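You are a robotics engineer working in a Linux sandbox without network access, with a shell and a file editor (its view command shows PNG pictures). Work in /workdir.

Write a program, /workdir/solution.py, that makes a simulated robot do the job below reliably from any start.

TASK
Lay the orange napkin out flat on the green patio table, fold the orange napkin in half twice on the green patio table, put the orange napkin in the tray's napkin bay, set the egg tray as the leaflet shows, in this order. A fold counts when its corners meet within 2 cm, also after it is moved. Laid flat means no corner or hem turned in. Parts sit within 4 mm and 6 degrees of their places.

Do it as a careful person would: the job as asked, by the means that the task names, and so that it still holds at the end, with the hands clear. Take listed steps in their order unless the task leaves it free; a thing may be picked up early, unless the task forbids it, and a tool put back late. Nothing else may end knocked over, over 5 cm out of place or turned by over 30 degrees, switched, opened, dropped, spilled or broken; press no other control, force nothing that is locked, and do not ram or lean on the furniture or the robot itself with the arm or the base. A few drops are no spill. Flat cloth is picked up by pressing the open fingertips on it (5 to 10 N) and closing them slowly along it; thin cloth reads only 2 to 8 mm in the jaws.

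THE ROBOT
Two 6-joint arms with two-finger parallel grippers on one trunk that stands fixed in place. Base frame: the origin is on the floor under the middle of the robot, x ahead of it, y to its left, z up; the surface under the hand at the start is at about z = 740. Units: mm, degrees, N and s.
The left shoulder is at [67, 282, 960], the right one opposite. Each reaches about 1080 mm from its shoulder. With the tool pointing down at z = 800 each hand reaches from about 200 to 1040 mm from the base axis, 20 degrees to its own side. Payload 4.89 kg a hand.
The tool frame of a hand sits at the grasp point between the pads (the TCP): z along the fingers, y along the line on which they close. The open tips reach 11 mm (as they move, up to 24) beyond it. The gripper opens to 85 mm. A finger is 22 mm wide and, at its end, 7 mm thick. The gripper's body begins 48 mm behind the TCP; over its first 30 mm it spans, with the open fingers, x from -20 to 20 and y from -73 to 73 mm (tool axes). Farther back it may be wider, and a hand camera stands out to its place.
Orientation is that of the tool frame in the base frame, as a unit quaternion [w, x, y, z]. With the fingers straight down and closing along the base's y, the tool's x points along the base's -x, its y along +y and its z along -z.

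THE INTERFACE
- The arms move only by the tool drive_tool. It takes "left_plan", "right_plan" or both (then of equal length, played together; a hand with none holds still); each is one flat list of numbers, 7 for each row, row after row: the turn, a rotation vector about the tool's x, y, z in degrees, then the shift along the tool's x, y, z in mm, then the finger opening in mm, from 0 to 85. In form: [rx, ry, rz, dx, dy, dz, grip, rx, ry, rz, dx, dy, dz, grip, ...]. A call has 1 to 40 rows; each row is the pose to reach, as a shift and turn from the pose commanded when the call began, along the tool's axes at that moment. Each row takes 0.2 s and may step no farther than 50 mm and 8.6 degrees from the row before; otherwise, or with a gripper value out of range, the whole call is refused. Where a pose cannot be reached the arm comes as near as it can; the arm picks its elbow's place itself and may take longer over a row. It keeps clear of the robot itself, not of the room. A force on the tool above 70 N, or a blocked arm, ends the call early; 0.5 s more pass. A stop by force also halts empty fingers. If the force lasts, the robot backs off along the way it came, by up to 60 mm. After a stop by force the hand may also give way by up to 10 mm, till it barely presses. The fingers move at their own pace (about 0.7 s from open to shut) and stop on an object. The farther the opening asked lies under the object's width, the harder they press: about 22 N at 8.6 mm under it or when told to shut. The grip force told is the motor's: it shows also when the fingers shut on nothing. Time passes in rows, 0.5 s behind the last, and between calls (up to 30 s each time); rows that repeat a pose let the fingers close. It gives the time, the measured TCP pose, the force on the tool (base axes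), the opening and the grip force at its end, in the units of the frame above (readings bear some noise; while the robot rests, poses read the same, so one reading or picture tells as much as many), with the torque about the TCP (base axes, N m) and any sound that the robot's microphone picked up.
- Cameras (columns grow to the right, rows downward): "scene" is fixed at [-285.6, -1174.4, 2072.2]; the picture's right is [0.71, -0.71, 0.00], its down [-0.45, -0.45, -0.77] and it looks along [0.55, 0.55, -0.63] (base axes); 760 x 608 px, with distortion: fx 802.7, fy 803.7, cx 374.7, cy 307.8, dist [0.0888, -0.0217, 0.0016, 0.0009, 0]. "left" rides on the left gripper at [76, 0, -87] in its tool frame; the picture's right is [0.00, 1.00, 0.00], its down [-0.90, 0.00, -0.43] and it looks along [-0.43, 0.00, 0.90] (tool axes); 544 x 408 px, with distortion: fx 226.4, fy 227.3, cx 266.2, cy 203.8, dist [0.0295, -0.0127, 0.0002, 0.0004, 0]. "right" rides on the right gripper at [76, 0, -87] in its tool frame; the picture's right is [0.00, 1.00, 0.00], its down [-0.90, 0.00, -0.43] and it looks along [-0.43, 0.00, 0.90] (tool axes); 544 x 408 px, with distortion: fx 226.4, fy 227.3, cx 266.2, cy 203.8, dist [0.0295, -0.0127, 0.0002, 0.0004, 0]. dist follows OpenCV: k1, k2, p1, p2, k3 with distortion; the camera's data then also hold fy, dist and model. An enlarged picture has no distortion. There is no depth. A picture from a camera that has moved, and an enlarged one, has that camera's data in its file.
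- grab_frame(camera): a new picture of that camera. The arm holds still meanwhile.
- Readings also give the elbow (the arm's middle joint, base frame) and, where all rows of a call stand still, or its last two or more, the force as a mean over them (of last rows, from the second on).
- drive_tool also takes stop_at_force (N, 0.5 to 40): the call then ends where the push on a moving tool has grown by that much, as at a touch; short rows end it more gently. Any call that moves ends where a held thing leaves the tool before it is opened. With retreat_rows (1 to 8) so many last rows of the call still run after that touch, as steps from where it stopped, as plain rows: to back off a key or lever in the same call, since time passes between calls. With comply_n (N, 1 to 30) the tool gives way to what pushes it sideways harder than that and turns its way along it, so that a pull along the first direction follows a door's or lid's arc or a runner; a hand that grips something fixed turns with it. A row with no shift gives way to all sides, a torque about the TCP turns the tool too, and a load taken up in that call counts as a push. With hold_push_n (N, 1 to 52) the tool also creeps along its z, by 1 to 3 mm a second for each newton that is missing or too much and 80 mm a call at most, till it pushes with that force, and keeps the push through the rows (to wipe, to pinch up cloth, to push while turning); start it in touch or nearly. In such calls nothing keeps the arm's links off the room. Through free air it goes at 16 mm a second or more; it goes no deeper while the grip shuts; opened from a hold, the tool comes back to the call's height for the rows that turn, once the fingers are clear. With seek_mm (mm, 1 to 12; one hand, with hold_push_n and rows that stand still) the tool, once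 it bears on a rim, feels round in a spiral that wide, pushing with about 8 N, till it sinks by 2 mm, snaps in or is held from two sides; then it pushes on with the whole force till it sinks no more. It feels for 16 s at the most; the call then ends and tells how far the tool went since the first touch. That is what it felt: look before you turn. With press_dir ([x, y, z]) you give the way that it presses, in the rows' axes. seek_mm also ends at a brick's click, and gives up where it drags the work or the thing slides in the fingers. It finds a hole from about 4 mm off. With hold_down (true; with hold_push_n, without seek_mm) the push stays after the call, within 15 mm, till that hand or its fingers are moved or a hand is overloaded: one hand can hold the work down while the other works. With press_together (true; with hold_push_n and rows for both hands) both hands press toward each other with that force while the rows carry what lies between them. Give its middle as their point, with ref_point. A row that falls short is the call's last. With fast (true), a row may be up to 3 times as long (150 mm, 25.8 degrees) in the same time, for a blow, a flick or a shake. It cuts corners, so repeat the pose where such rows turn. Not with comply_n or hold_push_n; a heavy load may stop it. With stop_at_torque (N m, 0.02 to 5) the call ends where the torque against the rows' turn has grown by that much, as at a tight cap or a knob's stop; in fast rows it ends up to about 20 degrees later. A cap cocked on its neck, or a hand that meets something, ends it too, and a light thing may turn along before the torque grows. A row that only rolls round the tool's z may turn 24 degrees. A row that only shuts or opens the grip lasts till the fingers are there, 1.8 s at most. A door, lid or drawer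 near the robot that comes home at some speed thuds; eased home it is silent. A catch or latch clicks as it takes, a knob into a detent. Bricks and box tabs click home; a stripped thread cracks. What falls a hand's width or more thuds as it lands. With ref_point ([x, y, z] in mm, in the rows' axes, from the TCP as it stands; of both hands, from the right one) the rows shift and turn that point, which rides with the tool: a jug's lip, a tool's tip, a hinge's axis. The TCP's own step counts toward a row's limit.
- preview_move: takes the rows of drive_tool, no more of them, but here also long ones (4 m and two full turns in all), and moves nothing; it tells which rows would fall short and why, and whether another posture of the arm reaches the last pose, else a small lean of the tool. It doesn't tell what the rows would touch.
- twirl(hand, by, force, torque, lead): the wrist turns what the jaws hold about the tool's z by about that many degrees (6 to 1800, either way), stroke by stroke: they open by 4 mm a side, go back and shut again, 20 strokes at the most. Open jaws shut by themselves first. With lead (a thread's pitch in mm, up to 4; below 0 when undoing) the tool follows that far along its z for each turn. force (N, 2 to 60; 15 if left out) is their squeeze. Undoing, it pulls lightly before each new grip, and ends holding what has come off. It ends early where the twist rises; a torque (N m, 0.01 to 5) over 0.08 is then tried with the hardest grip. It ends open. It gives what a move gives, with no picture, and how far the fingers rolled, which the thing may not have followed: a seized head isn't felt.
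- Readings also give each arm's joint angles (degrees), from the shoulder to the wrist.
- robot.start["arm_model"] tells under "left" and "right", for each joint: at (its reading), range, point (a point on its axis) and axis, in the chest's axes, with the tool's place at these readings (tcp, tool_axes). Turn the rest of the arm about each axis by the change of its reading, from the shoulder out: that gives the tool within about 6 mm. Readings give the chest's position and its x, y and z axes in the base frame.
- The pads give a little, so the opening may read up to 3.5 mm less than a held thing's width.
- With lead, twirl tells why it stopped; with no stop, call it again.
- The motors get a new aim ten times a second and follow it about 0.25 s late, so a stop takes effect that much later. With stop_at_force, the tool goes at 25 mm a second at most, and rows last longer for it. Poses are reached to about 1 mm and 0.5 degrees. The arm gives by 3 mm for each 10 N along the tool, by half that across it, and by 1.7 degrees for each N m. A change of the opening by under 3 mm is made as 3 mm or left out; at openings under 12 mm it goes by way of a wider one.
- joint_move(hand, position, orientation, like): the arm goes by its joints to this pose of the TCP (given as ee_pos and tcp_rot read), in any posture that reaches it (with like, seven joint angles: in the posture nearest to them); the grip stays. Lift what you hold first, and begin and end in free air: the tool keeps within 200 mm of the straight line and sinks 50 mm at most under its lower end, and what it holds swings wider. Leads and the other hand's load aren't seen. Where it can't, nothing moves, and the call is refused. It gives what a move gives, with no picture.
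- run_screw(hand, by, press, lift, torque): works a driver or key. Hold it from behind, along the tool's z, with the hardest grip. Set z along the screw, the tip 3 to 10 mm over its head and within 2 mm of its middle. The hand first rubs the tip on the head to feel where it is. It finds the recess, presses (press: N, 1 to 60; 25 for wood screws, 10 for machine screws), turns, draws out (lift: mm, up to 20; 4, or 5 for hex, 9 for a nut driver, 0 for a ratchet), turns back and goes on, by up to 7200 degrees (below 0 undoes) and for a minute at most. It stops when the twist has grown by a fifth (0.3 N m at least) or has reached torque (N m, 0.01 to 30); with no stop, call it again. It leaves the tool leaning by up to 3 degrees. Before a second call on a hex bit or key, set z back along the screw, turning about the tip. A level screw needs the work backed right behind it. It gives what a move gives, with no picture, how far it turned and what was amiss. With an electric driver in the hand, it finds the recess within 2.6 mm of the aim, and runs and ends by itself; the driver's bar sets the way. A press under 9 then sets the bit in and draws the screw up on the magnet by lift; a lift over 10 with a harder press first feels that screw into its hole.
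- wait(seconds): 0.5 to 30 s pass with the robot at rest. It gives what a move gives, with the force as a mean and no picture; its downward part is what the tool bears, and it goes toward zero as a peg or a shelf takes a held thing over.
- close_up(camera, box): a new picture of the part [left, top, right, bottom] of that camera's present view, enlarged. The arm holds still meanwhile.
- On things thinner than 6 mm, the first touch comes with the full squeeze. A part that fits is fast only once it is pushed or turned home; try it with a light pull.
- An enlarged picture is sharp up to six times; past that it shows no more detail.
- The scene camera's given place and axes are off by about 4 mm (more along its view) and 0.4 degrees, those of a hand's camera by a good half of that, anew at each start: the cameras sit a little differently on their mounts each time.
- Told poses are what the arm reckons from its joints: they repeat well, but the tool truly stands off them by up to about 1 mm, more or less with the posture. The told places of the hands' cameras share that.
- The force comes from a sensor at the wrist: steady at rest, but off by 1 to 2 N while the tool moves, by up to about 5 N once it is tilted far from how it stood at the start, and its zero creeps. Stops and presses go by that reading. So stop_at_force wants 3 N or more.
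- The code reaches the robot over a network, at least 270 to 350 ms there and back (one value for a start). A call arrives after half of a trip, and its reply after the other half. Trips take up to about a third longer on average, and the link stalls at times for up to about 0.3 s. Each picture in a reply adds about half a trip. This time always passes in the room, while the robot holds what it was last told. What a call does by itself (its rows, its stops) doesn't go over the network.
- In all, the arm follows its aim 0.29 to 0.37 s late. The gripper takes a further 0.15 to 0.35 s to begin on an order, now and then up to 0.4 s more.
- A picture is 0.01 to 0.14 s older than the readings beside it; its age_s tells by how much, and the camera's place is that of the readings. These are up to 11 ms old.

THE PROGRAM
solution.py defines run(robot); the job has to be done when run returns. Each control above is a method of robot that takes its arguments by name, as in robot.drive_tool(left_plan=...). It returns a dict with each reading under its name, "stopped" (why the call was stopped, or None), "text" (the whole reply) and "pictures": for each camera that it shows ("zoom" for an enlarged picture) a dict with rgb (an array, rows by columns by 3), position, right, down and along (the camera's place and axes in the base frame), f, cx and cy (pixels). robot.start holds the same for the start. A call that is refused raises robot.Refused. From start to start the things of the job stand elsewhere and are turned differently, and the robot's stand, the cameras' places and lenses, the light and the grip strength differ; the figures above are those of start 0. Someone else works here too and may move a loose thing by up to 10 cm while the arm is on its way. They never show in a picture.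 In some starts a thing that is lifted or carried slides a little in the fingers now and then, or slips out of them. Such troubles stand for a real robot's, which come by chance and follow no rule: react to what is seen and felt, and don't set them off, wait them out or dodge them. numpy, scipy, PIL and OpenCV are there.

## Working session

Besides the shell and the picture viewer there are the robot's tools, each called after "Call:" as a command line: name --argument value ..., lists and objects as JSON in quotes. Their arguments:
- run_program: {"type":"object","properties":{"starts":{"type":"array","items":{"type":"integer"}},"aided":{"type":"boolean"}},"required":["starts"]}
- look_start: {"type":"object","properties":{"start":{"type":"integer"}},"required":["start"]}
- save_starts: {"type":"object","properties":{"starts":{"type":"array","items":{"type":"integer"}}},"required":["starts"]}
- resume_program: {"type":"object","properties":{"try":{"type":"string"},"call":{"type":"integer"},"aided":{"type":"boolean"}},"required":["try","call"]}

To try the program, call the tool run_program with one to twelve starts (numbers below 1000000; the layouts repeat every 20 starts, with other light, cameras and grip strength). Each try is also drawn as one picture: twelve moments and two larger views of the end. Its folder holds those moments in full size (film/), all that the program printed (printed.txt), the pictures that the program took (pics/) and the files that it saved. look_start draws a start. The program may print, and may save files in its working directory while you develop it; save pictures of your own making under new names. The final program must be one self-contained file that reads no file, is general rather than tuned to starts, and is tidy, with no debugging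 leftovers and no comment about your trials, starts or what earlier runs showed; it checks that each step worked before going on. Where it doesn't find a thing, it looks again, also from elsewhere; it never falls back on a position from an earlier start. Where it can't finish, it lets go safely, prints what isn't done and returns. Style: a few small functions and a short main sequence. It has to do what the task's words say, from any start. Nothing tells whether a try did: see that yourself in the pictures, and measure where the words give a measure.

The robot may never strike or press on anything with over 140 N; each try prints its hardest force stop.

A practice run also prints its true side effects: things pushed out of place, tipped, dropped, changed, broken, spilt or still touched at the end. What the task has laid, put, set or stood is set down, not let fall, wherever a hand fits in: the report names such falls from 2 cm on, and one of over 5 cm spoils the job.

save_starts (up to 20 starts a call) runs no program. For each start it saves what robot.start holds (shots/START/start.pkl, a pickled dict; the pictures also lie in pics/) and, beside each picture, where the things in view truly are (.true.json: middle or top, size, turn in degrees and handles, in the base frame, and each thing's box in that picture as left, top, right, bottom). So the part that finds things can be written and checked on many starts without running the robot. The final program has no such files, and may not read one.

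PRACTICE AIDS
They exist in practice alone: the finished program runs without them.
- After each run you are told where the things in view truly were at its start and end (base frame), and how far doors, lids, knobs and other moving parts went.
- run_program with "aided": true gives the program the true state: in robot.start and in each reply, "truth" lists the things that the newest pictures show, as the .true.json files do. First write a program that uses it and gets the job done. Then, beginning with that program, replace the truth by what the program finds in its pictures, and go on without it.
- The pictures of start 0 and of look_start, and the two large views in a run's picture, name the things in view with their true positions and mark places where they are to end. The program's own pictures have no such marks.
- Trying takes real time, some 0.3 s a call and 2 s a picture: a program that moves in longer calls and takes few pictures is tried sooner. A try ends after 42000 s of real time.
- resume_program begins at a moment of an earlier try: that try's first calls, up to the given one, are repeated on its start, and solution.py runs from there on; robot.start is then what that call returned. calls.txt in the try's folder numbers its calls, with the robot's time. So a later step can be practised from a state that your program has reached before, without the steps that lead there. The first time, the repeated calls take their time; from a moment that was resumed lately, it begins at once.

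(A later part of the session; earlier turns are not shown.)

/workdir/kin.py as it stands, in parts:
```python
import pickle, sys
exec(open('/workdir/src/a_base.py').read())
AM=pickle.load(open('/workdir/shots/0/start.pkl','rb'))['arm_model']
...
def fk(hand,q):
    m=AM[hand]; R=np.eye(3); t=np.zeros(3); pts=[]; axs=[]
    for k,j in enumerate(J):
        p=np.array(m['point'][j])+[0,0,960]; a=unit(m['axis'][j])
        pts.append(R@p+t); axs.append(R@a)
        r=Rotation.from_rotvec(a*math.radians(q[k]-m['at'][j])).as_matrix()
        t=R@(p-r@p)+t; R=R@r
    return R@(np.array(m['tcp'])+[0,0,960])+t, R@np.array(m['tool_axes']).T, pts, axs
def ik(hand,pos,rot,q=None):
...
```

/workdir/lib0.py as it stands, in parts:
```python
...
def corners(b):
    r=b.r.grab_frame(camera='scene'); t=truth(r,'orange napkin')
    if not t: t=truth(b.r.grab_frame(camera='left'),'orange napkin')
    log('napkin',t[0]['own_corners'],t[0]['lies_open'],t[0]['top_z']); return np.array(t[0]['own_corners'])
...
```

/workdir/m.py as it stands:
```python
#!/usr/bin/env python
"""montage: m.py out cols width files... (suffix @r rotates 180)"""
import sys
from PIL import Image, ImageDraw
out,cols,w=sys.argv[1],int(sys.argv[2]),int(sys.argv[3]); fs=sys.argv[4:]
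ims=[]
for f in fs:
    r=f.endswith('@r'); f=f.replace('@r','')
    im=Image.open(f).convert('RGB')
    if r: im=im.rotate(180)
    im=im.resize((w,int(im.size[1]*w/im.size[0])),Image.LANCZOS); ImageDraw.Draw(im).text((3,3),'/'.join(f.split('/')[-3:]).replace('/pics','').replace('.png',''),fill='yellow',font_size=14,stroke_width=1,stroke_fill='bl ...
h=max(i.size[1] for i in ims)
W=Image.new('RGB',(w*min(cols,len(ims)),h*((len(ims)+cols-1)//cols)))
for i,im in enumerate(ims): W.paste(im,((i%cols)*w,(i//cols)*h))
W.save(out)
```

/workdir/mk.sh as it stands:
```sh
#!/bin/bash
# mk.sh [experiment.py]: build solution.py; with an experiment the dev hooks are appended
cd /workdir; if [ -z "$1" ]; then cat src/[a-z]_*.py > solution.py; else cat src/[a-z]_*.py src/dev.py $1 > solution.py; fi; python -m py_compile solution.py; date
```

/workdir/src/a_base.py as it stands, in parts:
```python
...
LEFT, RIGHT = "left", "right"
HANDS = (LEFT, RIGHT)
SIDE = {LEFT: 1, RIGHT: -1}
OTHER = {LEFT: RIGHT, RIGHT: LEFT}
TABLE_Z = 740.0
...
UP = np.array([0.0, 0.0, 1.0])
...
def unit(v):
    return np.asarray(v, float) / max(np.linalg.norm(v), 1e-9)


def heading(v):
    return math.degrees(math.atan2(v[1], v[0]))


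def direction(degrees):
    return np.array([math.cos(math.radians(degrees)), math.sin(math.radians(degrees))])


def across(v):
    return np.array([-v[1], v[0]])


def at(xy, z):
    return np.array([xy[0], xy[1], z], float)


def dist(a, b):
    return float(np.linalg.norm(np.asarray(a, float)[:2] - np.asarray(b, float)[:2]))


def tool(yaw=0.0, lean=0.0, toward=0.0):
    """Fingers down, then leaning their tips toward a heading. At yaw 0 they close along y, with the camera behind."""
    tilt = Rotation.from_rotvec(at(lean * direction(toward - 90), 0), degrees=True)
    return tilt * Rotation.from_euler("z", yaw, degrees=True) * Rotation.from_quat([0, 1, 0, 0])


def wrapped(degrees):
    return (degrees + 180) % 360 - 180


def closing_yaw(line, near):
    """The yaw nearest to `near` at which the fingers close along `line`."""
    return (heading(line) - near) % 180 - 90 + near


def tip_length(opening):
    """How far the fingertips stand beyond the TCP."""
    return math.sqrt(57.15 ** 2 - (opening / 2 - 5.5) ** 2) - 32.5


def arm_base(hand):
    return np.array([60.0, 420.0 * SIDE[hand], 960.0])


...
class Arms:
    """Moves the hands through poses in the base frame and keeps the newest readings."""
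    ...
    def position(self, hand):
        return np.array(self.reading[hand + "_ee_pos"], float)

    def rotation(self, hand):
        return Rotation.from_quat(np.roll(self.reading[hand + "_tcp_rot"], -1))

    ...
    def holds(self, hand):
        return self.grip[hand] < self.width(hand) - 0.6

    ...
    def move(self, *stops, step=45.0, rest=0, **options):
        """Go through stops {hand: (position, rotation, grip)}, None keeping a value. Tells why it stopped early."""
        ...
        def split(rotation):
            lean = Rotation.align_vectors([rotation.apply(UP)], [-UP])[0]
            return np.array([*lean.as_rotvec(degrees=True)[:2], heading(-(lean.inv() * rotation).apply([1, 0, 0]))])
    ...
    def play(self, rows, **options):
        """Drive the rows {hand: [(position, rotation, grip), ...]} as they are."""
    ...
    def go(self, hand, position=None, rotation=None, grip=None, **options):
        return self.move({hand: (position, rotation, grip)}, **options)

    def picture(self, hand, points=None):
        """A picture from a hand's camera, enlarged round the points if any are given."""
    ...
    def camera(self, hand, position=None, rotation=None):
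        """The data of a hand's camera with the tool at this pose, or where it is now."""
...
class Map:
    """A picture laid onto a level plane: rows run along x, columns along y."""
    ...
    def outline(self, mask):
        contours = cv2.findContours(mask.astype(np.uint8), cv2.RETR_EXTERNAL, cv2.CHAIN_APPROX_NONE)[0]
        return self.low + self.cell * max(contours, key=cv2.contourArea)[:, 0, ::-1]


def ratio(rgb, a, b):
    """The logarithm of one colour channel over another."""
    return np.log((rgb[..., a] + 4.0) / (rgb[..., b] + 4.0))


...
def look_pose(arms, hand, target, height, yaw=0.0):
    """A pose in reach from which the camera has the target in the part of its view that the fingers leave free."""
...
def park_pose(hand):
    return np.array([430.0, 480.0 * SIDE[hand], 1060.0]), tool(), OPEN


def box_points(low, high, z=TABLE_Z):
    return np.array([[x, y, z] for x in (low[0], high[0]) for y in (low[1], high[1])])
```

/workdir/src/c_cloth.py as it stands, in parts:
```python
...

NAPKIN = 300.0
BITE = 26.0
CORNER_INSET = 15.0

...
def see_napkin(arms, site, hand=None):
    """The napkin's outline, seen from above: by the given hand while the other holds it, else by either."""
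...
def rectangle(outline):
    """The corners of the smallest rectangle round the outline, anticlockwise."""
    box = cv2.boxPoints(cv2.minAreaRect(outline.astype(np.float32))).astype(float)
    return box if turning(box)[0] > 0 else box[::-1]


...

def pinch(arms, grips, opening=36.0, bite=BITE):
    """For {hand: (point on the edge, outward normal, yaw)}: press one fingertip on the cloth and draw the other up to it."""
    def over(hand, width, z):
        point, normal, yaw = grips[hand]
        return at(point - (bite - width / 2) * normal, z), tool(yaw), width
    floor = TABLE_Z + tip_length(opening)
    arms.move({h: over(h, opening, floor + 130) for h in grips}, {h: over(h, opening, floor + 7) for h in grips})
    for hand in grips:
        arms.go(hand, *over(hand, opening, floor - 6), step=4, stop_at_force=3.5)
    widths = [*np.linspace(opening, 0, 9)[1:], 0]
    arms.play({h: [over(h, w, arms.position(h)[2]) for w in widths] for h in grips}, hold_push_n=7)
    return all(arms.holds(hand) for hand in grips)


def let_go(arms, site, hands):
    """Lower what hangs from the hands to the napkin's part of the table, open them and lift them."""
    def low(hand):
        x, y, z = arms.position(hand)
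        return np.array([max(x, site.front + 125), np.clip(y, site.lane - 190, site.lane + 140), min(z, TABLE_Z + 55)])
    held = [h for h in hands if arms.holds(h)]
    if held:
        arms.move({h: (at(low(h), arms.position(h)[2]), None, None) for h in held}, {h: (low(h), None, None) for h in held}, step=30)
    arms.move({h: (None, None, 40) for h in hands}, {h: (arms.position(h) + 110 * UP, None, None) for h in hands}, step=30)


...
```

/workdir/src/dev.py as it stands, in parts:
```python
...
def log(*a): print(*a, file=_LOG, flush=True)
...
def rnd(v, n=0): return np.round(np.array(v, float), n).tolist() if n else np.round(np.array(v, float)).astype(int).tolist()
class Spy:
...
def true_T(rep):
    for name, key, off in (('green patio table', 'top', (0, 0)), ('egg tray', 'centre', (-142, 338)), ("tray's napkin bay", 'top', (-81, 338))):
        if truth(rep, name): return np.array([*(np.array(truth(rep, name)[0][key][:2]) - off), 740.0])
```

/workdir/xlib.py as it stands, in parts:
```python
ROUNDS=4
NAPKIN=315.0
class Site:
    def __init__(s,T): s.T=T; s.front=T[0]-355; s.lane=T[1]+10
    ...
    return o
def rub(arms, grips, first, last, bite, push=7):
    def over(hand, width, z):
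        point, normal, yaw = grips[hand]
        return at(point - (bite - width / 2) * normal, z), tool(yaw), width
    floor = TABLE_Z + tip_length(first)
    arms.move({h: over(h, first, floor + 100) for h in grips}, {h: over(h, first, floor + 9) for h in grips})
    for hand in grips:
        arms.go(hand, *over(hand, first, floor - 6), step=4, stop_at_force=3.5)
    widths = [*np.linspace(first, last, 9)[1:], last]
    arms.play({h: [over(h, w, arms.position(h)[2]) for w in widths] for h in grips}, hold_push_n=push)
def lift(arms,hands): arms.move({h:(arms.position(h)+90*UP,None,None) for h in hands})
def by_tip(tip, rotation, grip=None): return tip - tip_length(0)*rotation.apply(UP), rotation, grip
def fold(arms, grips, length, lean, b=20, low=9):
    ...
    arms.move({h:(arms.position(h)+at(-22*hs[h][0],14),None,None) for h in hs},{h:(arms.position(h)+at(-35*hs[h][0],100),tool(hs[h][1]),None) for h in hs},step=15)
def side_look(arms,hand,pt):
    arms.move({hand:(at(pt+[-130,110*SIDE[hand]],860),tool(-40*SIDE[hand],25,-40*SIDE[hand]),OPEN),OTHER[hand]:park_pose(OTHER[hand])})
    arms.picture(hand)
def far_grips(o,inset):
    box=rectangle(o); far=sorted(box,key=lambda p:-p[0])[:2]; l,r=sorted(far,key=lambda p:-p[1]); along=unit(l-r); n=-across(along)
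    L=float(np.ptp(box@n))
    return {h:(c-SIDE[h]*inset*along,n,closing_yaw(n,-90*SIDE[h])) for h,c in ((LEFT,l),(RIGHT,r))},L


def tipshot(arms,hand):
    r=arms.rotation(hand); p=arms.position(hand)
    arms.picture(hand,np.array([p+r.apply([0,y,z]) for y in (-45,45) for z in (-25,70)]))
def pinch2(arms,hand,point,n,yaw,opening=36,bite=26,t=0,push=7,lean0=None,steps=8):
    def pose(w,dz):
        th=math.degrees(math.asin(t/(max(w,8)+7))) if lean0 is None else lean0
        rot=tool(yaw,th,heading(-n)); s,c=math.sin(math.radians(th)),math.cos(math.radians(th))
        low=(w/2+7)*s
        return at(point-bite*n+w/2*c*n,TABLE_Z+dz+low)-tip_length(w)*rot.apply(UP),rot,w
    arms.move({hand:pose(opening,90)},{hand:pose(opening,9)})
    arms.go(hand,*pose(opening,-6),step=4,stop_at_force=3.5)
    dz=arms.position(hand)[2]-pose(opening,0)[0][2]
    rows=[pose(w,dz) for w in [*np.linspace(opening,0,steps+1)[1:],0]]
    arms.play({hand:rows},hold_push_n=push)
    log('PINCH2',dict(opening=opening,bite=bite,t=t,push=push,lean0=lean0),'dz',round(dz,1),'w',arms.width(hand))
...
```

```bash
cd /workdir
python - <<'E'
s=open('src/c_cloth.py').read()
a=s.index('def pinch('); b=s.index('def let_go(')
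s=s[:a]+'''def pinch(arms, grips, layers=1):
    """For {hand: (point on the edge, outward normal, yaw)}: pin the cloth with one fingertip and draw the other up to it.
    The tool leans just so far that the outer finger skims the table and catches the lowest layer."""
    bite, drop, push = PINCHES[layers]

    def pose(hand, width, height):
        point, normal, yaw = grips[hand]
        slope = drop / (max(width, 8) + 7)
        tip = at(point - (bite - width / 2) * normal, TABLE_Z + height + slope * (width / 2 + 7))
        return by_tip(tip, leaning(yaw, -math.degrees(slope) * normal), width, width)
    opening = bite + 10
    arms.move({h: pose(h, opening, 120) for h in grips}, {h: pose(h, opening, 9 + 2 * layers) for h in grips})
    for hand in grips:
        arms.go(hand, *pose(hand, opening, -6), step=4, stop_at_force=3.5)
    floor = {h: arms.position(h)[2] - pose(h, opening, 0)[0][2] for h in grips}
    arms.play({h: [pose(h, w, floor[h]) for w in (*np.linspace(opening, 0, 9)[1:], 0)] for h in grips}, hold_push_n=push)
    return all(map(arms.holds, grips))


'''+s[b:]
s=s.replace("NAPKIN = 300.0\nBITE = 26.0\n","NAPKIN = 315.0\nPINCHES = {1: (26, 0.0, 7), 2: (29, 1.3, 12), 4: (33, 2.8, 14)}  # layers: bite, drop of the outer fingertip, push\n")
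open('src/c_cloth.py','w').write(s)
s=open('src/a_base.py').read()
s=s.replace('''def wrapped(degrees):''','''def leaning(yaw, lean):
    """The same, with the lean as a level vector in degrees."""
    return tool(yaw, float(np.linalg.norm(lean)), heading(lean))


def wrapped(degrees):''')
s=s.replace('''def arm_base(hand):''','''def by_tip(tip, rotation, grip=None, opening=0.0):
    """The pose that brings the fingertips to a point."""
    return tip - tip_length(opening) * rotation.apply(UP), rotation, grip


def arm_base(hand):''')
open('src/a_base.py','w').write(s)
E
cat > src/d_fold.py <<'E'


# ---------------------------------------------------------------- folding

FLAP = 16.0


class Sheet:
    """A four-sided outline: its axes, its sizes along them and its corners, keyed by their signs along the axes."""

    def __init__(self, outline):
        box = rectangle(outline)
        ahead = direction((heading(box[1] - box[0]) + 45) % 90 - 45)
        self.axes = np.array([ahead, across(ahead)])
        local = outline @ self.axes.T
        low, high = local.min(0), local.max(0)
        self.size, self.middle = high - low, (low + high) / 2 @ self.axes
        self.fill = cv2.contourArea(outline.astype(np.float32)) / self.size.prod()
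        self.corners, self.gap = {}, 0.0
        for signs in itertools.product((-1, 1), repeat=2):
            gaps = np.linalg.norm(local - np.where(np.array(signs) > 0, high, low), axis=1)
            self.corners[signs] = ((local[gaps < gaps.min() + 35] * signs).max(0) * signs) @ self.axes
            self.gap = max(self.gap, gaps.min())

    def spot(self, signs, axis, inset=CORNER_INSET):
        """A point near a corner, on the edge that faces along an axis, and that edge's outward normal."""
        return self.corners[signs] - inset * signs[1 - axis] * self.axes[1 - axis], signs[axis] * self.axes[axis]


def turn_over(arms, grips, targets, splay, height):
    """Carry a pinched edge in an arc to its targets, the fingers leaning with the cloth, and leave it there."""
    def pose(hand, degrees):
        point, normal, yaw = grips[hand]
        start, end = point - 24 * normal, targets[hand] + FLAP * normal
        cos, sin = direction(degrees)
        tip = at((start + end) / 2 + cos * (start - end) / 2, TABLE_Z + height + 0.22 * dist(start, end) * (1 - abs(cos) + sin))
        return by_tip(tip, leaning(yaw, splay[hand] + 36 * np.clip((degrees - 45) / 105, 0, 1) * normal))
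    arms.move(*({h: pose(h, degrees) for h in grips} for degrees in range(15, 181, 15)), step=20, rest=1)
    held = all(map(arms.holds, grips))
    if held:
        slip_off(arms, grips)
    return held


def slip_off(arms, hands, opening=14):
    """Open the fingers a little and draw them off the cloth along their length."""
    arms.move({h: (None, None, opening) for h in hands})
    back = {h: arms.position(h) - 30 * arms.rotation(h).apply(UP) - 5 * UP for h in hands}
    arms.move({h: (back[h], None, None) for h in hands}, {h: (back[h] + 40 * UP, None, None) for h in hands},
              {h: (back[h] + 90 * UP, None, None) for h in hands}, step=20)


def first_fold(arms, sheet):
    """Bring the far hem onto the near one."""
    grips = {h: (*sheet.spot((1, SIDE[h]), 0), closing_yaw(sheet.axes[0], -90 * SIDE[h])) for h in HANDS}
    targets = {h: sheet.spot((-1, SIDE[h]), 0)[0] for h in HANDS}
    return pinch(arms, grips) and turn_over(arms, grips, targets, {h: np.zeros(2) for h in HANDS}, 10)


def second_fold(arms, sheet, side=1):
    """Bring the left end onto the right one. The hand at the near corner leans back to make room for the other."""
    near = RIGHT if sheet.middle[1] > 85 else LEFT
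    far, yaw = OTHER[near], closing_yaw(sheet.axes[1], 0)
    grips = {h: (*sheet.spot((row, side), 1, 17), yaw) for h, row in ((near, -1), (far, 1))}
    targets = {h: sheet.spot((row, -side), 1, 17)[0] for h, row in ((near, -1), (far, 1))}
    splay = {near: 28 * sheet.axes[0], far: np.zeros(2)}
    arms.go(far, *park_pose(far))
    if not pinch(arms, {near: grips[near]}, 2):
        return False
    tip = at(grips[near][0] - 27 * grips[near][1], TABLE_Z + 10)
    arms.move({near: by_tip(tip, tool(yaw))}, {near: by_tip(tip, leaning(yaw, splay[near]))})
    return pinch(arms, {far: grips[far]}, 2) and turn_over(arms, grips, targets, splay, 14)


def carry_to_bay(arms, sheet, tray, side=-1):
    """Hang the folded napkin from its open corner, so that its corners stay together, and lay it into the bay."""
    signs = (-1, side)
    point, normal = sheet.spot(signs, 0, 17)
    if not pinch(arms, {LEFT: (point, normal, closing_yaw(normal, -90))}, 4):
        return False
    out = unit(np.array(signs) @ tray.axes)
    end = tray.bay + (np.array(signs) * (sheet.size / 2 - [FLAP, 17])) @ tray.axes
    yaw = closing_yaw(tray.axes[0], -90)

    def pose(xy, height, lean):
        return {LEFT: by_tip(at(xy, TABLE_Z + height), leaning(yaw, -lean * out))}
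    start = arms.position(LEFT)[:2]
    arms.move(pose(start - 20 * out, 60, 0), pose(start - 110 * out, 245, 0), pose(end - 205 * out, 245, 10), step=25, rest=2)
    if not arms.holds(LEFT):
        return False
    DEBUG(arms)
    arms.move(pose(end - 205 * out, 205, 10), pose(end - 120 * out, 140, 20), pose(end - 25 * out, 45, 30), pose(end, 22, 30), step=18, rest=1)
    slip_off(arms, [LEFT], 20)
    return True
E
python - <<'E'
s=open('xlib.py').read()
keep=s[:s.index('def rub(')]+s[s.index('def side_look'):s.index('def far_grips')]+s[s.index('def tipshot'):s.index('def pinch2')]
keep=keep.replace("NAPKIN=315.0\n","")+"def lift(arms,hands): arms.move({h:(arms.position(h)+90*UP,None,None) for h in hands})\n"
open('xlib2.py','w').write(keep)
open('e10.py','w').write(keep+'''
class Tray: pass
def DEBUG(arms): arms.robot.grab_frame(camera='scene')
_p=pinch
def pinch(arms,grips,layers=1):
    r=_p(arms,grips,layers)
    for h in grips: tipshot(arms,h)
    return r
_so=slip_off
def slip_off(arms,*a):
    DEBUG(arms); _so(arms,*a)
def run(robot):
    robot=Spy(robot); arms=Arms(robot); arms.camera(LEFT)
    T=true_T(robot.start); site=Site(T); f=site.front
    tray=Tray(); tray.axes=np.eye(2); tray.bay=T[:2]+[-81,338]
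    c=np.array([470,-184.]); arms.move({RIGHT:(at(c,880),tool(90),70)},{RIGHT:(at(c,770),None,None)},step=30); arms.go(RIGHT,grip=36)
    arms.move({RIGHT:(at(c,880),None,None)},{RIGHT:(np.array([470,-500,880.]),None,None)},{RIGHT:(np.array([470,-500,771.]),None,None)},step=30); arms.go(RIGHT,grip=70); lift(arms,[RIGHT])
    sh=Sheet(see_napkin(arms,site)); log(rnd(sh.size),sh.fill,sh.gap,{k:rnd(v) for k,v in sh.corners.items()})
    log('fold2',second_fold(arms,sh,-1))
    arms.go(LEFT,*park_pose(LEFT)); arms.go(RIGHT,*park_pose(RIGHT))
    sh=Sheet(see_napkin(arms,site)); log(rnd(sh.size),sh.fill,sh.gap,{k:rnd(v) for k,v in sh.corners.items()})
    side_look(arms,LEFT,sh.middle+[0,30])
    log('carry',carry_to_bay(arms,sh,tray,1))
    arms.move({LEFT:look_pose(arms,LEFT,at(tray.bay,746),330)}); arms.picture(LEFT,box_points(tray.bay-130,tray.bay+130)); DEBUG(arms)
''')
E
./mk.sh e10.py
```

```text
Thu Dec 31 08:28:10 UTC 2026
```

Call:
resume_program --try "013_start19" --call 53 --aided true

```text
start 19: the program ran to its end; ended at 244 s after 40 calls; force stops 1, the hardest at 85 N; side effects: none; picture: runs/015_start19/film.png
truly, at the start (base frame, mm): orange napkin middle [598.0, 4.0, 758.0], its own corners [[576.0, 34.0, 741.0], [526.0, -36.0, 741.0], [689.0, -49.0, 741.0], [653.0, 80.0, 749.0]], 20% lying open; green patio table top [730.0, -30.0, 740.0], turned -90.0 degrees; tray's napkin bay top [649.0, 308.0, 746.0], turned -90.0 degrees; egg cup middle [470.0, -184.0, 762.0], turned -168.0 degrees; boiled egg middle [697.0, -178.0, 768.0], turned 21.0 degrees; egg cup middle [601.0, -314.0, 762.0], turned 21.0 degrees; boiled egg middle [754.0, -525.0, 768.0], turned 169.0 degrees; salt pot middle [524.0, -315.0, 767.0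], turned 41.0 degrees; pepper pot middle [605.0, -225.0, 767.0], turned 113.0 degrees; honey pot middle [784.0, -333.0, 762.0], turned -180.0 degrees; honey pot lid middle [450.0, -368.0, 756.0], turned 95.0 degrees; egg tray middle [588.0, 308.0, 753.0], turned -90.0 degrees; leaflet middle [941.0, -217.0, 873.0], turned -96.0 degrees
truly, at the end (base frame, mm): orange napkin middle [463.0, 110.0, 745.0], its own corners [[380.0, 187.0, 750.0], [389.0, 168.0, 769.0], [395.0, 174.0, 741.0], [395.0, 163.0, 742.0]], 28% lying open; green patio table top [730.0, -30.0, 740.0], turned -90.0 degrees; tray's napkin bay top [649.0, 308.0, 746.0], turned -90.0 degrees; egg cup middle [470.0, -499.0, 762.0], turned -165.0 degrees; boiled egg middle [760.0, -167.0, 760.0], turned 162.0 degrees; egg cup middle [601.0, -314.0, 762.0], turned 21.0 degrees; boiled egg middle [754.0, -525.0, 768.0], turned 169.0 degrees; salt pot middle [524.0, -315.0, 767.0], turned 41.0 degrees; pepper pot middle [613.0, -226.0, 755.0], turned 89.0 degrees; honey pot middle [784.0, -333.0, 762.0], turned -180.0 degrees; honey pot lid middle [450.0, -368.0, 756.0], turned 95.0 degrees; egg tray middle [588.0, 308.0, 753.0], turned -90.0 degrees; divider board middle [535.0, -763.0, 776.0], turned -90.0 degrees
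```

```bash
cd /workdir; for d in $(ls -dt runs/0* | head -1); do echo $d; tail -n +9 $d/log.txt | grep -v "see_napkin t=\|^area" | cut -c1-170; ./m.py v/a.png 4 400 $(ls $d/pics/*.png | tail -n +4 | sed 's/\(zoom\|left\|right\).png/&@r/'); done
```

```text
runs/015_start19
#10 see_napkin close_up [[401, -137, 744], [394, -138, 741], [399, 178, 741], [398, 167, 745]] 0.51 754.0
[159, 325] 0.8744291798939599 16.117573423789633 {(-1, -1): [387, -135], (-1, 1): [392, 185], (1, -1): [546, -141], (1, 1): [538, 184]}
#11 second_fold t=176.9 r=56 R[429.3, -479.2, 1058.5] F[0.3, 0.2, -0.1] w85.1 M[-0.03, 0.05] 
#12 pinch t=181.6 r=63 L[402.9, -126.1, 774.9] F[-0.3, -0.5, 0.4] w39.6 M[0.05, -0.06] 
#13 pinch t=183.7 r=73 L[404.2, -125.7, 763.8] F[-0.1, -0.4, 1.6] w39.6 M[0.08, -0.03] STOP stopped in row 5 (left hand): touch
#14 pinch t=186.5 r=100 L[405.5, -109.4, 765.3] F[-0.8, -3.2, 11.8] w6.5 M[0.01, -0.11] 
#15 tipshot close_up [[410, -111, 753], [398, -111, 740], [397, 175, 741], [396, 163, 745]] 0.48 763.0
#16 second_fold t=189.1 r=124 L[393.3, -105.6, 767.4] F[-0.7, -0.9, 0.9] w2.0 M[0.11, -0.07] 
#17 pinch t=192.6 r=156 R[528.4, -132.1, 776.2] F[-0.1, 0.1, 0.2] w38.9 M[0.0, -0.02] 
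#18 pinch t=194.6 r=177 R[529.0, -131.9, 764.0] F[0.8, -0.2, 0.9] w38.9 M[0.03, 0.1] STOP stopped in row 5 (right hand): touch
#19 pinch t=197.5 r=209 R[530.6, -114.7, 765.2] F[-0.4, -3.4, 12.1] w4.9 M[0.06, 0.01] 
#20 tipshot close_up [[403, -106, 761], [421, -121, 741], [402, 174, 741], [401, 163, 745]] 0.46 773.0
#21 turn_over t=203.8 r=262 L[397.8, 156.6, 817.9] F[-0.6, -3.1, 0.5] w2.0 M[0.34, -0.04] R[520.7, 163.8, 810.8] F[0.5, 1.0, 0.4] w2.3 M[-0.02, 0.05]  left hand out of re
#22 DEBUG grab_frame [[408, 151, 813], [427, 127, 801], [402, 174, 741], [401, 163, 744]] 0.24 826.0
#23 slip_off t=206.2 r=290 L[397.7, 156.4, 818.0] F[-0.7, -3.1, 0.6] w14.0 M[0.33, -0.06] R[520.8, 163.9, 810.2] F[0.5, 1.0, 0.7] w14.4 M[-0.02, 0.07] 
#24 slip_off t=207.4 r=295 L[397.7, 156.4, 817.9] F[-0.4, -3.2, 0.6] w14.0 M[0.33, -0.02] R[520.9, 172.9, 819.9] F[0.8, 0.7, 0.2] w14.4 M[-0.03, 0.11]  left hand out of r
fold2 True
#25 run t=209.3 r=299 L[397.7, 156.5, 818.0] F[-0.6, -3.2, 0.3] w20.9 M[0.31, -0.06]  left hand out of reach, approached as far as the arm can: row 1 (row 1: the arm woul
#26 run t=213.7 r=308 R[432.2, -479.6, 1061.5] F[-0.2, 0.3, -0.2] w85.1 M[-0.03, -0.02] 
#28 see_napkin close_up [[383, 187, 745], [404, 162, 768], [401, 174, 741], [401, 164, 742]] 0.27 774.0
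#30 see_napkin close_up [[383, 187, 745], [404, 162, 768], [401, 174, 741], [401, 164, 742]] 0.27 774.0
[179, 166] 0.8832289472098102 21.865621016478396 {(-1, -1): [384, 32], (-1, 1): [382, 199], (1, -1): [556, 33], (1, 1): [561, 187]}
#31 side_look t=223.7 r=325 L[352.4, 241.1, 870.8] F[-0.6, -1.9, 0.1] w85.1 M[0.24, -0.09] R[430.3, -479.9, 1059.4] F[0.4, -0.1, -0.3] w85.1 M[0.03, 0.06]  left hand out 
#32 side_look grab_frame [[383, 187, 745], [404, 162, 768], [401, 174, 741], [401, 164, 742]] 0.27 774.0
#33 pinch t=227.6 r=331 L[391.2, 181.0, 780.6] F[0.0, -0.6, 0.3] w42.8 M[0.07, -0.03] 
#34 pinch t=229.9 r=342 L[391.9, 181.2, 763.3] F[0.1, -0.4, 0.6] w42.8 M[0.04, -0.05] STOP stopped in row 6 (left hand): touch
#35 pinch t=231.7 r=351 L[396.5, 180.9, 765.6] F[-0.9, -0.7, 3.7] w8.5 M[-0.01, -0.08] STOP stopped in row 5 (left hand): the force on the tool passed its limit at 85 N (
#36 tipshot close_up [[394, 190, 753], [409, 165, 758], [397, 174, 740], [397, 164, 741]] 0.27 776.0
#37 carry_to_bay t=238.7 r=374 L[717.2, 233.4, 1007.8] F[-0.2, -0.8, 0.2] w0.0 M[0.1, -0.07]  stops so far: 1, the hardest at 85 N
carry False
#38 run t=242.3 r=383 L[710.1, 307.5, 977.9] F[-0.2, -0.7, 0.2] w84.8 M[0.1, -0.06]  stops so far: 1, the hardest at 85 N
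#39 run close_up [[380, 187, 750], [389, 168, 769], [395, 174, 741], [395, 163, 742]] 0.28 776.0
#40 DEBUG grab_frame [[380, 187, 750], [389, 168, 769], [395, 174, 741], [395, 163, 742]] 0.28 776.0
```

View /workdir/v/a.png

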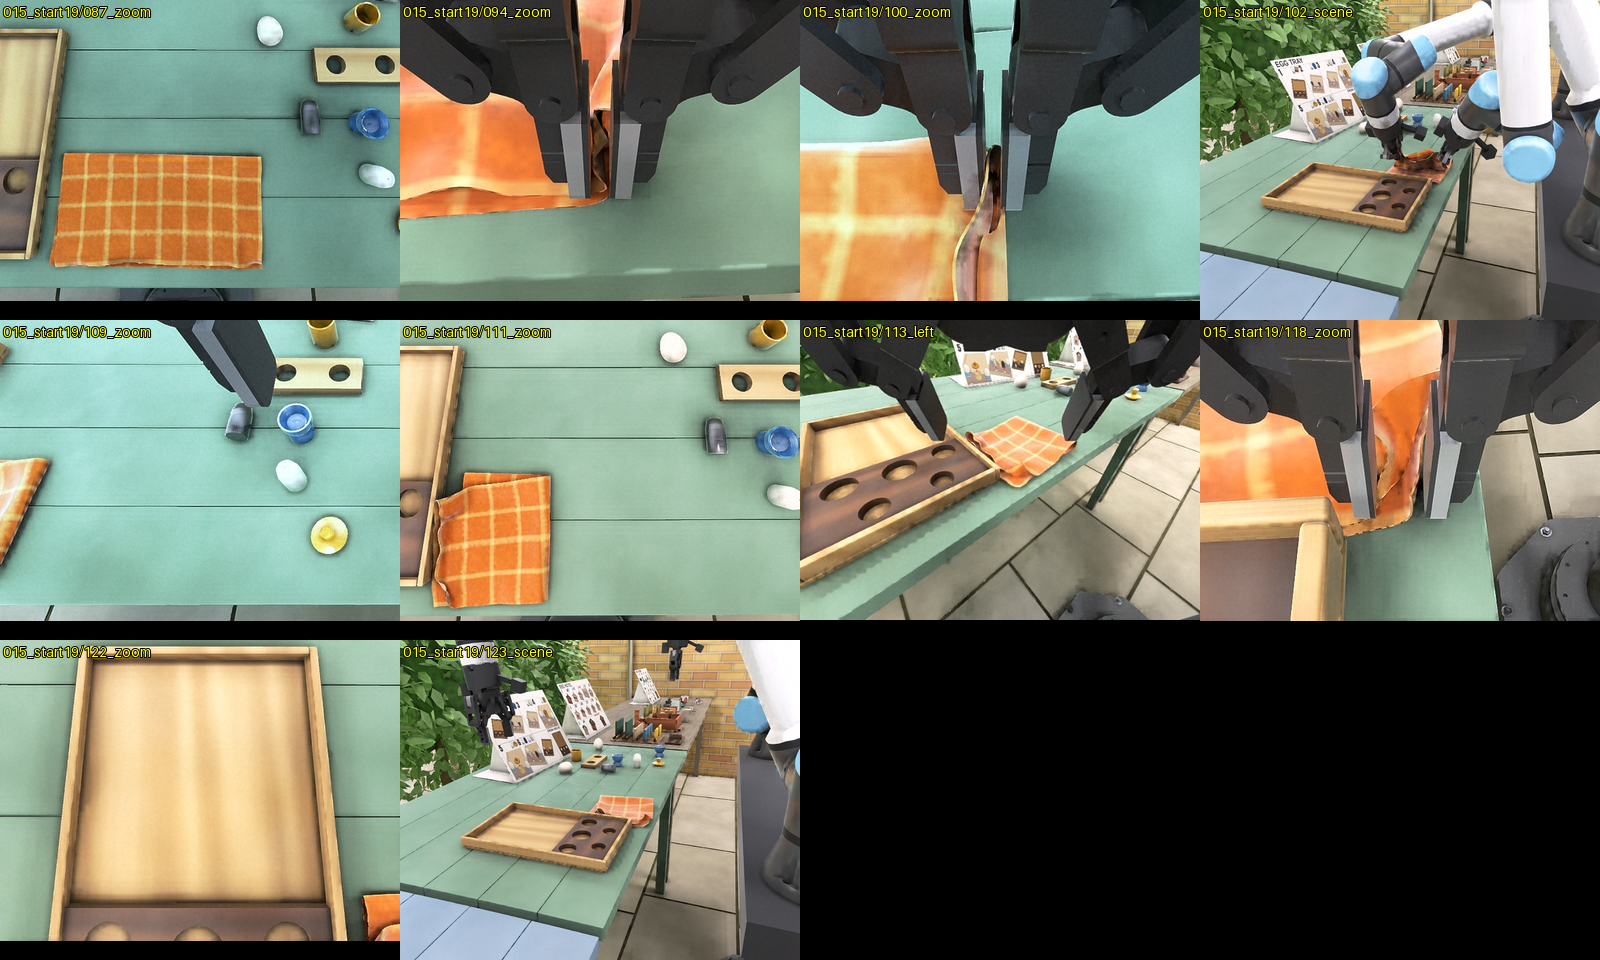

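```bash
cd /workdir && grep "^#21\|^#24\|^#25\|^#31" runs/015_start19/log.txt | cut -c100-420; cat > vw.py <<'E'
import pickle,glob,sys
exec(open('/workdir/src/a_base.py').read())
def loadv(f):
    d=pickle.load(open(f,'rb')); d['rgb']=cv2.imdecode(np.frombuffer(d['png'],np.uint8),1)[...,::-1].copy()
    for k in ('position','right','down','along'): d[k]=np.array(d[k],float)
    return d
import json
def trueT(start):
    return np.array([x for x in json.load(open(f'/workdir/shots/{start%20}/pics/000_scene.true.json'))['things'] if 'table' in x['name']][0]['top'])
def save(name,tiles,cols):
    h=max(t.shape[0] for t in tiles); w=max(t.shape[1] for t in tiles); W=np.zeros((h*((len(tiles)+cols-1)//cols),w*cols,3),np.uint8)
    for i,t in enumerate(tiles):
        t=np.clip(t,0,255).astype(np.uint8); t=t if t.ndim==3 else np.dstack([t]*3); W[i//cols*h:i//cols*h+t.shape[0],i%cols*w:i%cols*w+t.shape[1]]=t
    cv2.imwrite(name,W[...,::-1])
E
cat > t3.py <<'E'
exec(open('vw.py').read())
tiles=[]
for f in ('runs/015_start19/v010.pkl','runs/011_start19/v011.pkl'):
    v=loadv(f); m=Map(v,(360,-200),(760,220)); red=ratio(cv2.GaussianBlur(m.rgb,(0,0),.8),0,1)
    tiles+=[m.rgb[::-1,::-1],(128+red*150)[::-1,::-1],(128+ratio(m.rgb,1,2)*150)[::-1,::-1]]
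save('v/a.png',tiles,3)
E
python t3.py
```

```text
163.8, 810.8] F[0.5, 1.0, 0.4] w2.3 M[-0.02, 0.05]  left hand out of reach, approached as far as the arm can: row 24 (row 24: the arm would meet the robot's body; short by 11.0 mm and 2.0 degrees)
172.9, 819.9] F[0.8, 0.7, 0.2] w14.4 M[-0.03, 0.11]  left hand out of reach, approached as far as the arm can: row 1 (row 1: the arm would meet the robot's body; short by 13.0 mm and 0.0 degrees)
 of reach, approached as far as the arm can: row 1 (row 1: the arm would meet the robot's body; short by 41.0 mm and 4.0 degrees)
 -479.9, 1059.4] F[0.4, -0.1, -0.3] w85.1 M[0.03, 0.06]  left hand out of reach, approached as far as the arm can: row 12 (row 12: the arm would meet the robot's body; short by 21.0 mm and 2.0 degrees)
```

View /workdir/v/a.png

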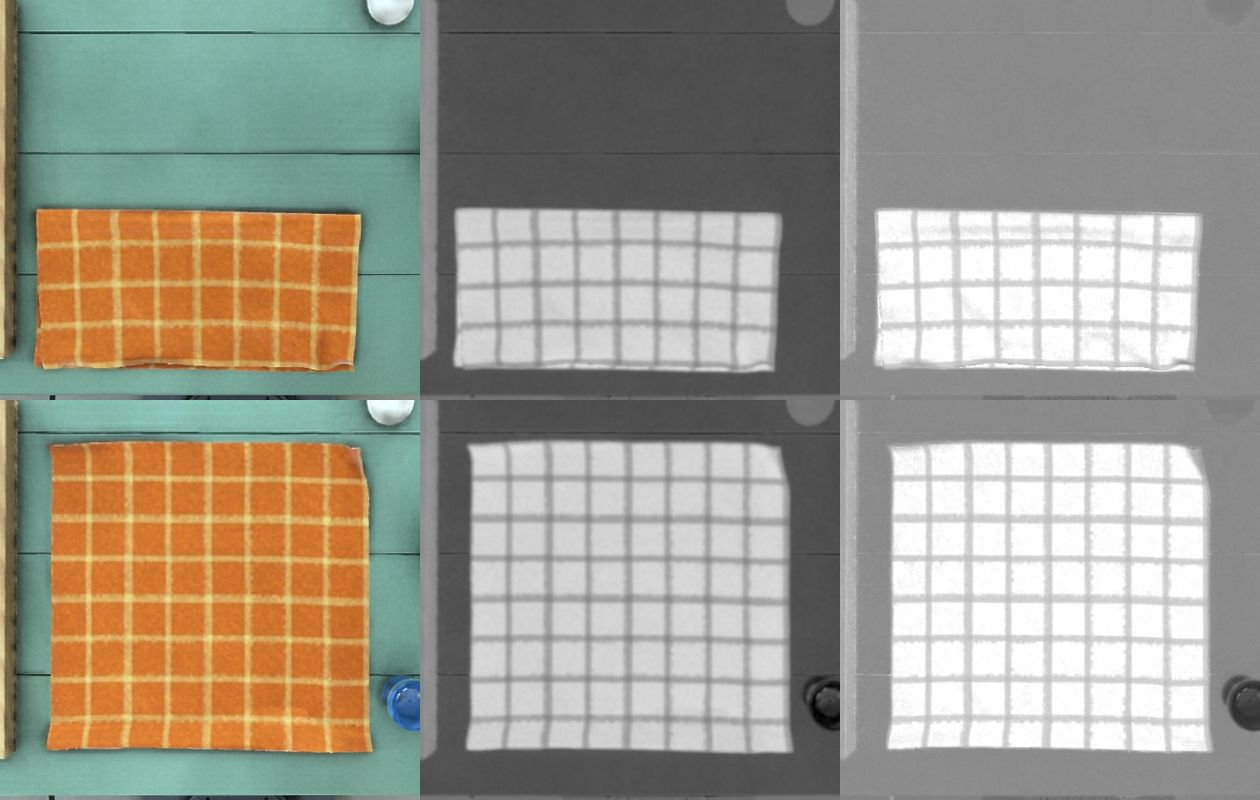

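```bash
cd /workdir && python - <<'E'
from PIL import Image
fs=[('runs/015_start19/pics/094_zoom.png'),('runs/015_start19/pics/100_zoom.png'),'runs/014_start19/pics/102_zoom.png','runs/014_start19/pics/114_zoom.png']
W=Image.new('RGB',(4*400,560))
for i,f in enumerate(fs):
    W.paste(Image.open(f).rotate(180).crop((200,110,343,310)).resize((400,560),Image.LANCZOS).point(lambda v:int(255*(v/255)**.75)),(400*i,0))
W.save('v/a.png')
E
cat > t4.py <<'E'
exec(open('kin.py').read())
for pos,rot in (([397.8,156.6,817.9],leaning(0,np.array([28,-36.]))),([352.4,241.1,870.8],tool(-38,24,-38))):
    q,e=ik(LEFT,np.array(pos),rot); p,R,pts,axs=fk(LEFT,q); print(q.round(),e,np.round(pts))
E
python t4.py
```

```text
[ -2.  33. 160. 224.  55.   8.] 0.07634817954293836 [[  60.  420.  960.]
 [  64.  282.  960.]
 [ 290.  420. 1318.]
 [ 202.  417.  936.]
 [ 206.  290.  936.]
 [ 336.  237.  917.]]
[ -4. -20. 159. 158.  74. -40.] 0.015266477084621847 [[  60.  420.  960.]
 [  70.  282.  960.]
 [ -81.  402. 1361.]
 [ 171.  421. 1061.]
 [ 180.  295. 1061.]
 [ 307.  277. 1001.]]
```

View /workdir/v/a.png

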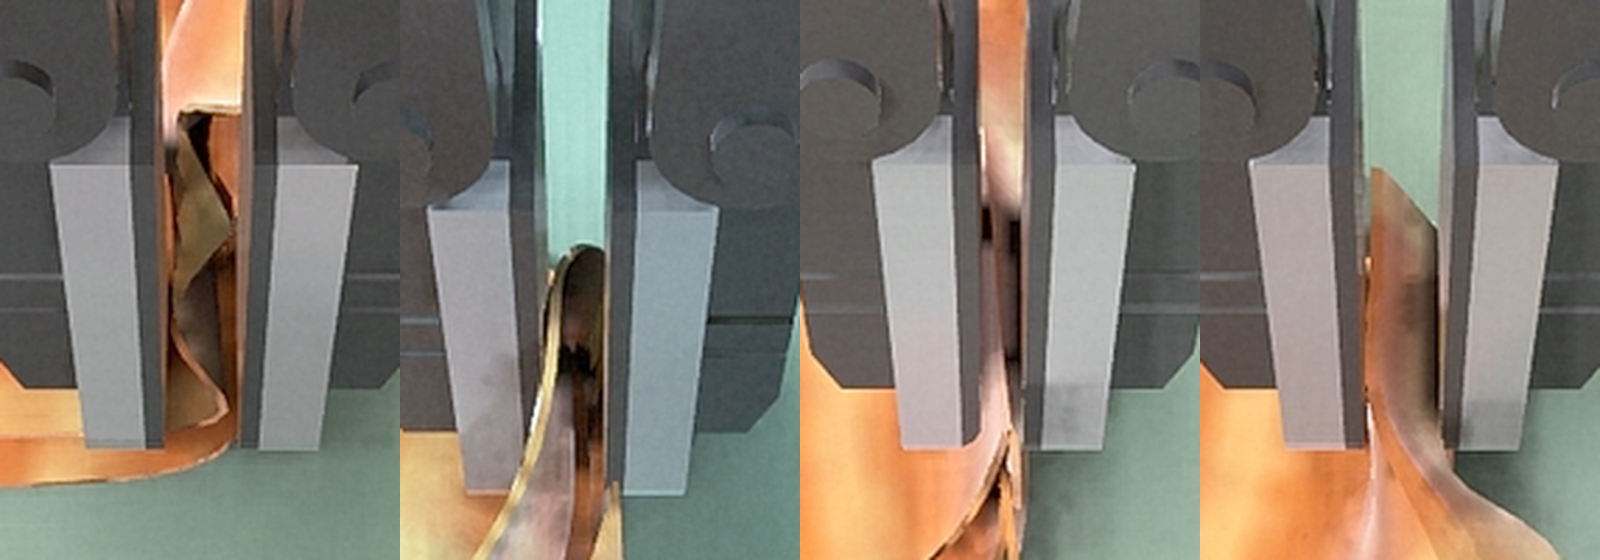

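```bash
cd /workdir && python - <<'E'
import re,glob
for f in sorted(glob.glob('runs/00[67]*/log.txt')+glob.glob('runs/01[0-3]*/log.txt')):
    seq={'L':[],'R':[]}
    for l in open(f):
        for h,w,g in re.findall(r'([LR])\[[^\]]*\] F\[[^\]]*\] w([\d.]+) g([\d.]+)',l):
            seq[h].append((float(w),float(g),l.split()[1]))
    out=[]
    for h in 'LR':
        s=seq[h]
        for i in range(1,len(s)-1):
            if s[i][2].startswith('pinch') and s[i][0]<20 and s[i-1][0]>20: out.append(f"{h}{s[i][0]}/{s[i][1]:.0f}>{s[i+1][0]}/{s[i+1][1]:.0f}")
    print(f[5:16],' '.join(out))
E
```

```text
006_start0/ L8.5/20>8.1/20 R0.0/18>0.0/18
006_start10 L1.5/10>1.5/10 R0.0/34>0.0/34
006_start11 L2.4/4>2.0/4 R7.7/36>7.7/35
006_start13 L1.4/34>1.4/35 R8.2/18>8.2/18
006_start19 L4.0/5>2.0/20 R3.2/7>2.3/6
006_start6/ L3.7/5>3.3/4 L3.0/2>1.9/23 L1.9/7>1.9/7 R1.9/6>1.9/6 R2.2/6>3.7/23 R2.2/4>0.0/3
007_start0/ L1.9/21>1.9/22 L1.9/22>1.5/23 L1.5/22>1.5/22 L1.9/22>1.9/22 L1.9/22>1.9/22 R2.2/22>1.9/22 R4.4/4>1.9/22 R1.9/22>1.9/22 R1.9/22>1.9/22 R1.5/22>1.5/22
007_start10 L2.0/17>2.0/16 L0.0/2>40.0/0 L2.0/22>2.0/22 R2.0/21>2.0/21 R2.0/15>2.0/16 R2.0/12>2.0/11
007_start11 L2.4/8>2.0/8 L2.0/9>2.0/9 R2.0/7>2.0/6 R2.0/10>2.0/10
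007_start13 L1.7/35>1.7/34 L2.0/12>2.0/12 R3.7/8>2.7/6 R2.0/7>2.0/7 R2.0/5>2.0/3 R2.0/12>2.0/11
007_start19 L2.3/3>2.3/4 L2.0/21>2.0/21 L2.3/6>2.3/6 R2.3/5>2.3/5 R2.0/21>2.0/20
007_start6/ L1.9/7>1.9/6 L1.9/8>1.9/8 L2.2/4>1.5/3 L2.2/5>2.2/6 R8.1/14>7.8/13 R3.0/8>1.9/6 R2.2/7>2.2/6 R1.5/23>1.5/23 R3.7/6>2.2/4
010_start19 L3.6/6>1.6/2 R4.0/6>2.0/2 R0.0/17>85.1/0
011_start19 L4.3/3>1.6/21 L0.0/17>0.0/17 R8.8/16>2.3/2 R1.6/21>1.6/21
012_start19 L2.0/21>2.0/21 L2.9/3>0.0/17 L2.0/21>2.0/20 L0.0/0>0.0/0 L8.5/16>7.9/16
013_start19 L2.9/5>1.6/3 L1.6/1>1.3/2 L3.2/21>3.2/20 L1.6/21>1.6/22 L2.9/3>2.0/21 R1.6/20>1.6/21
```

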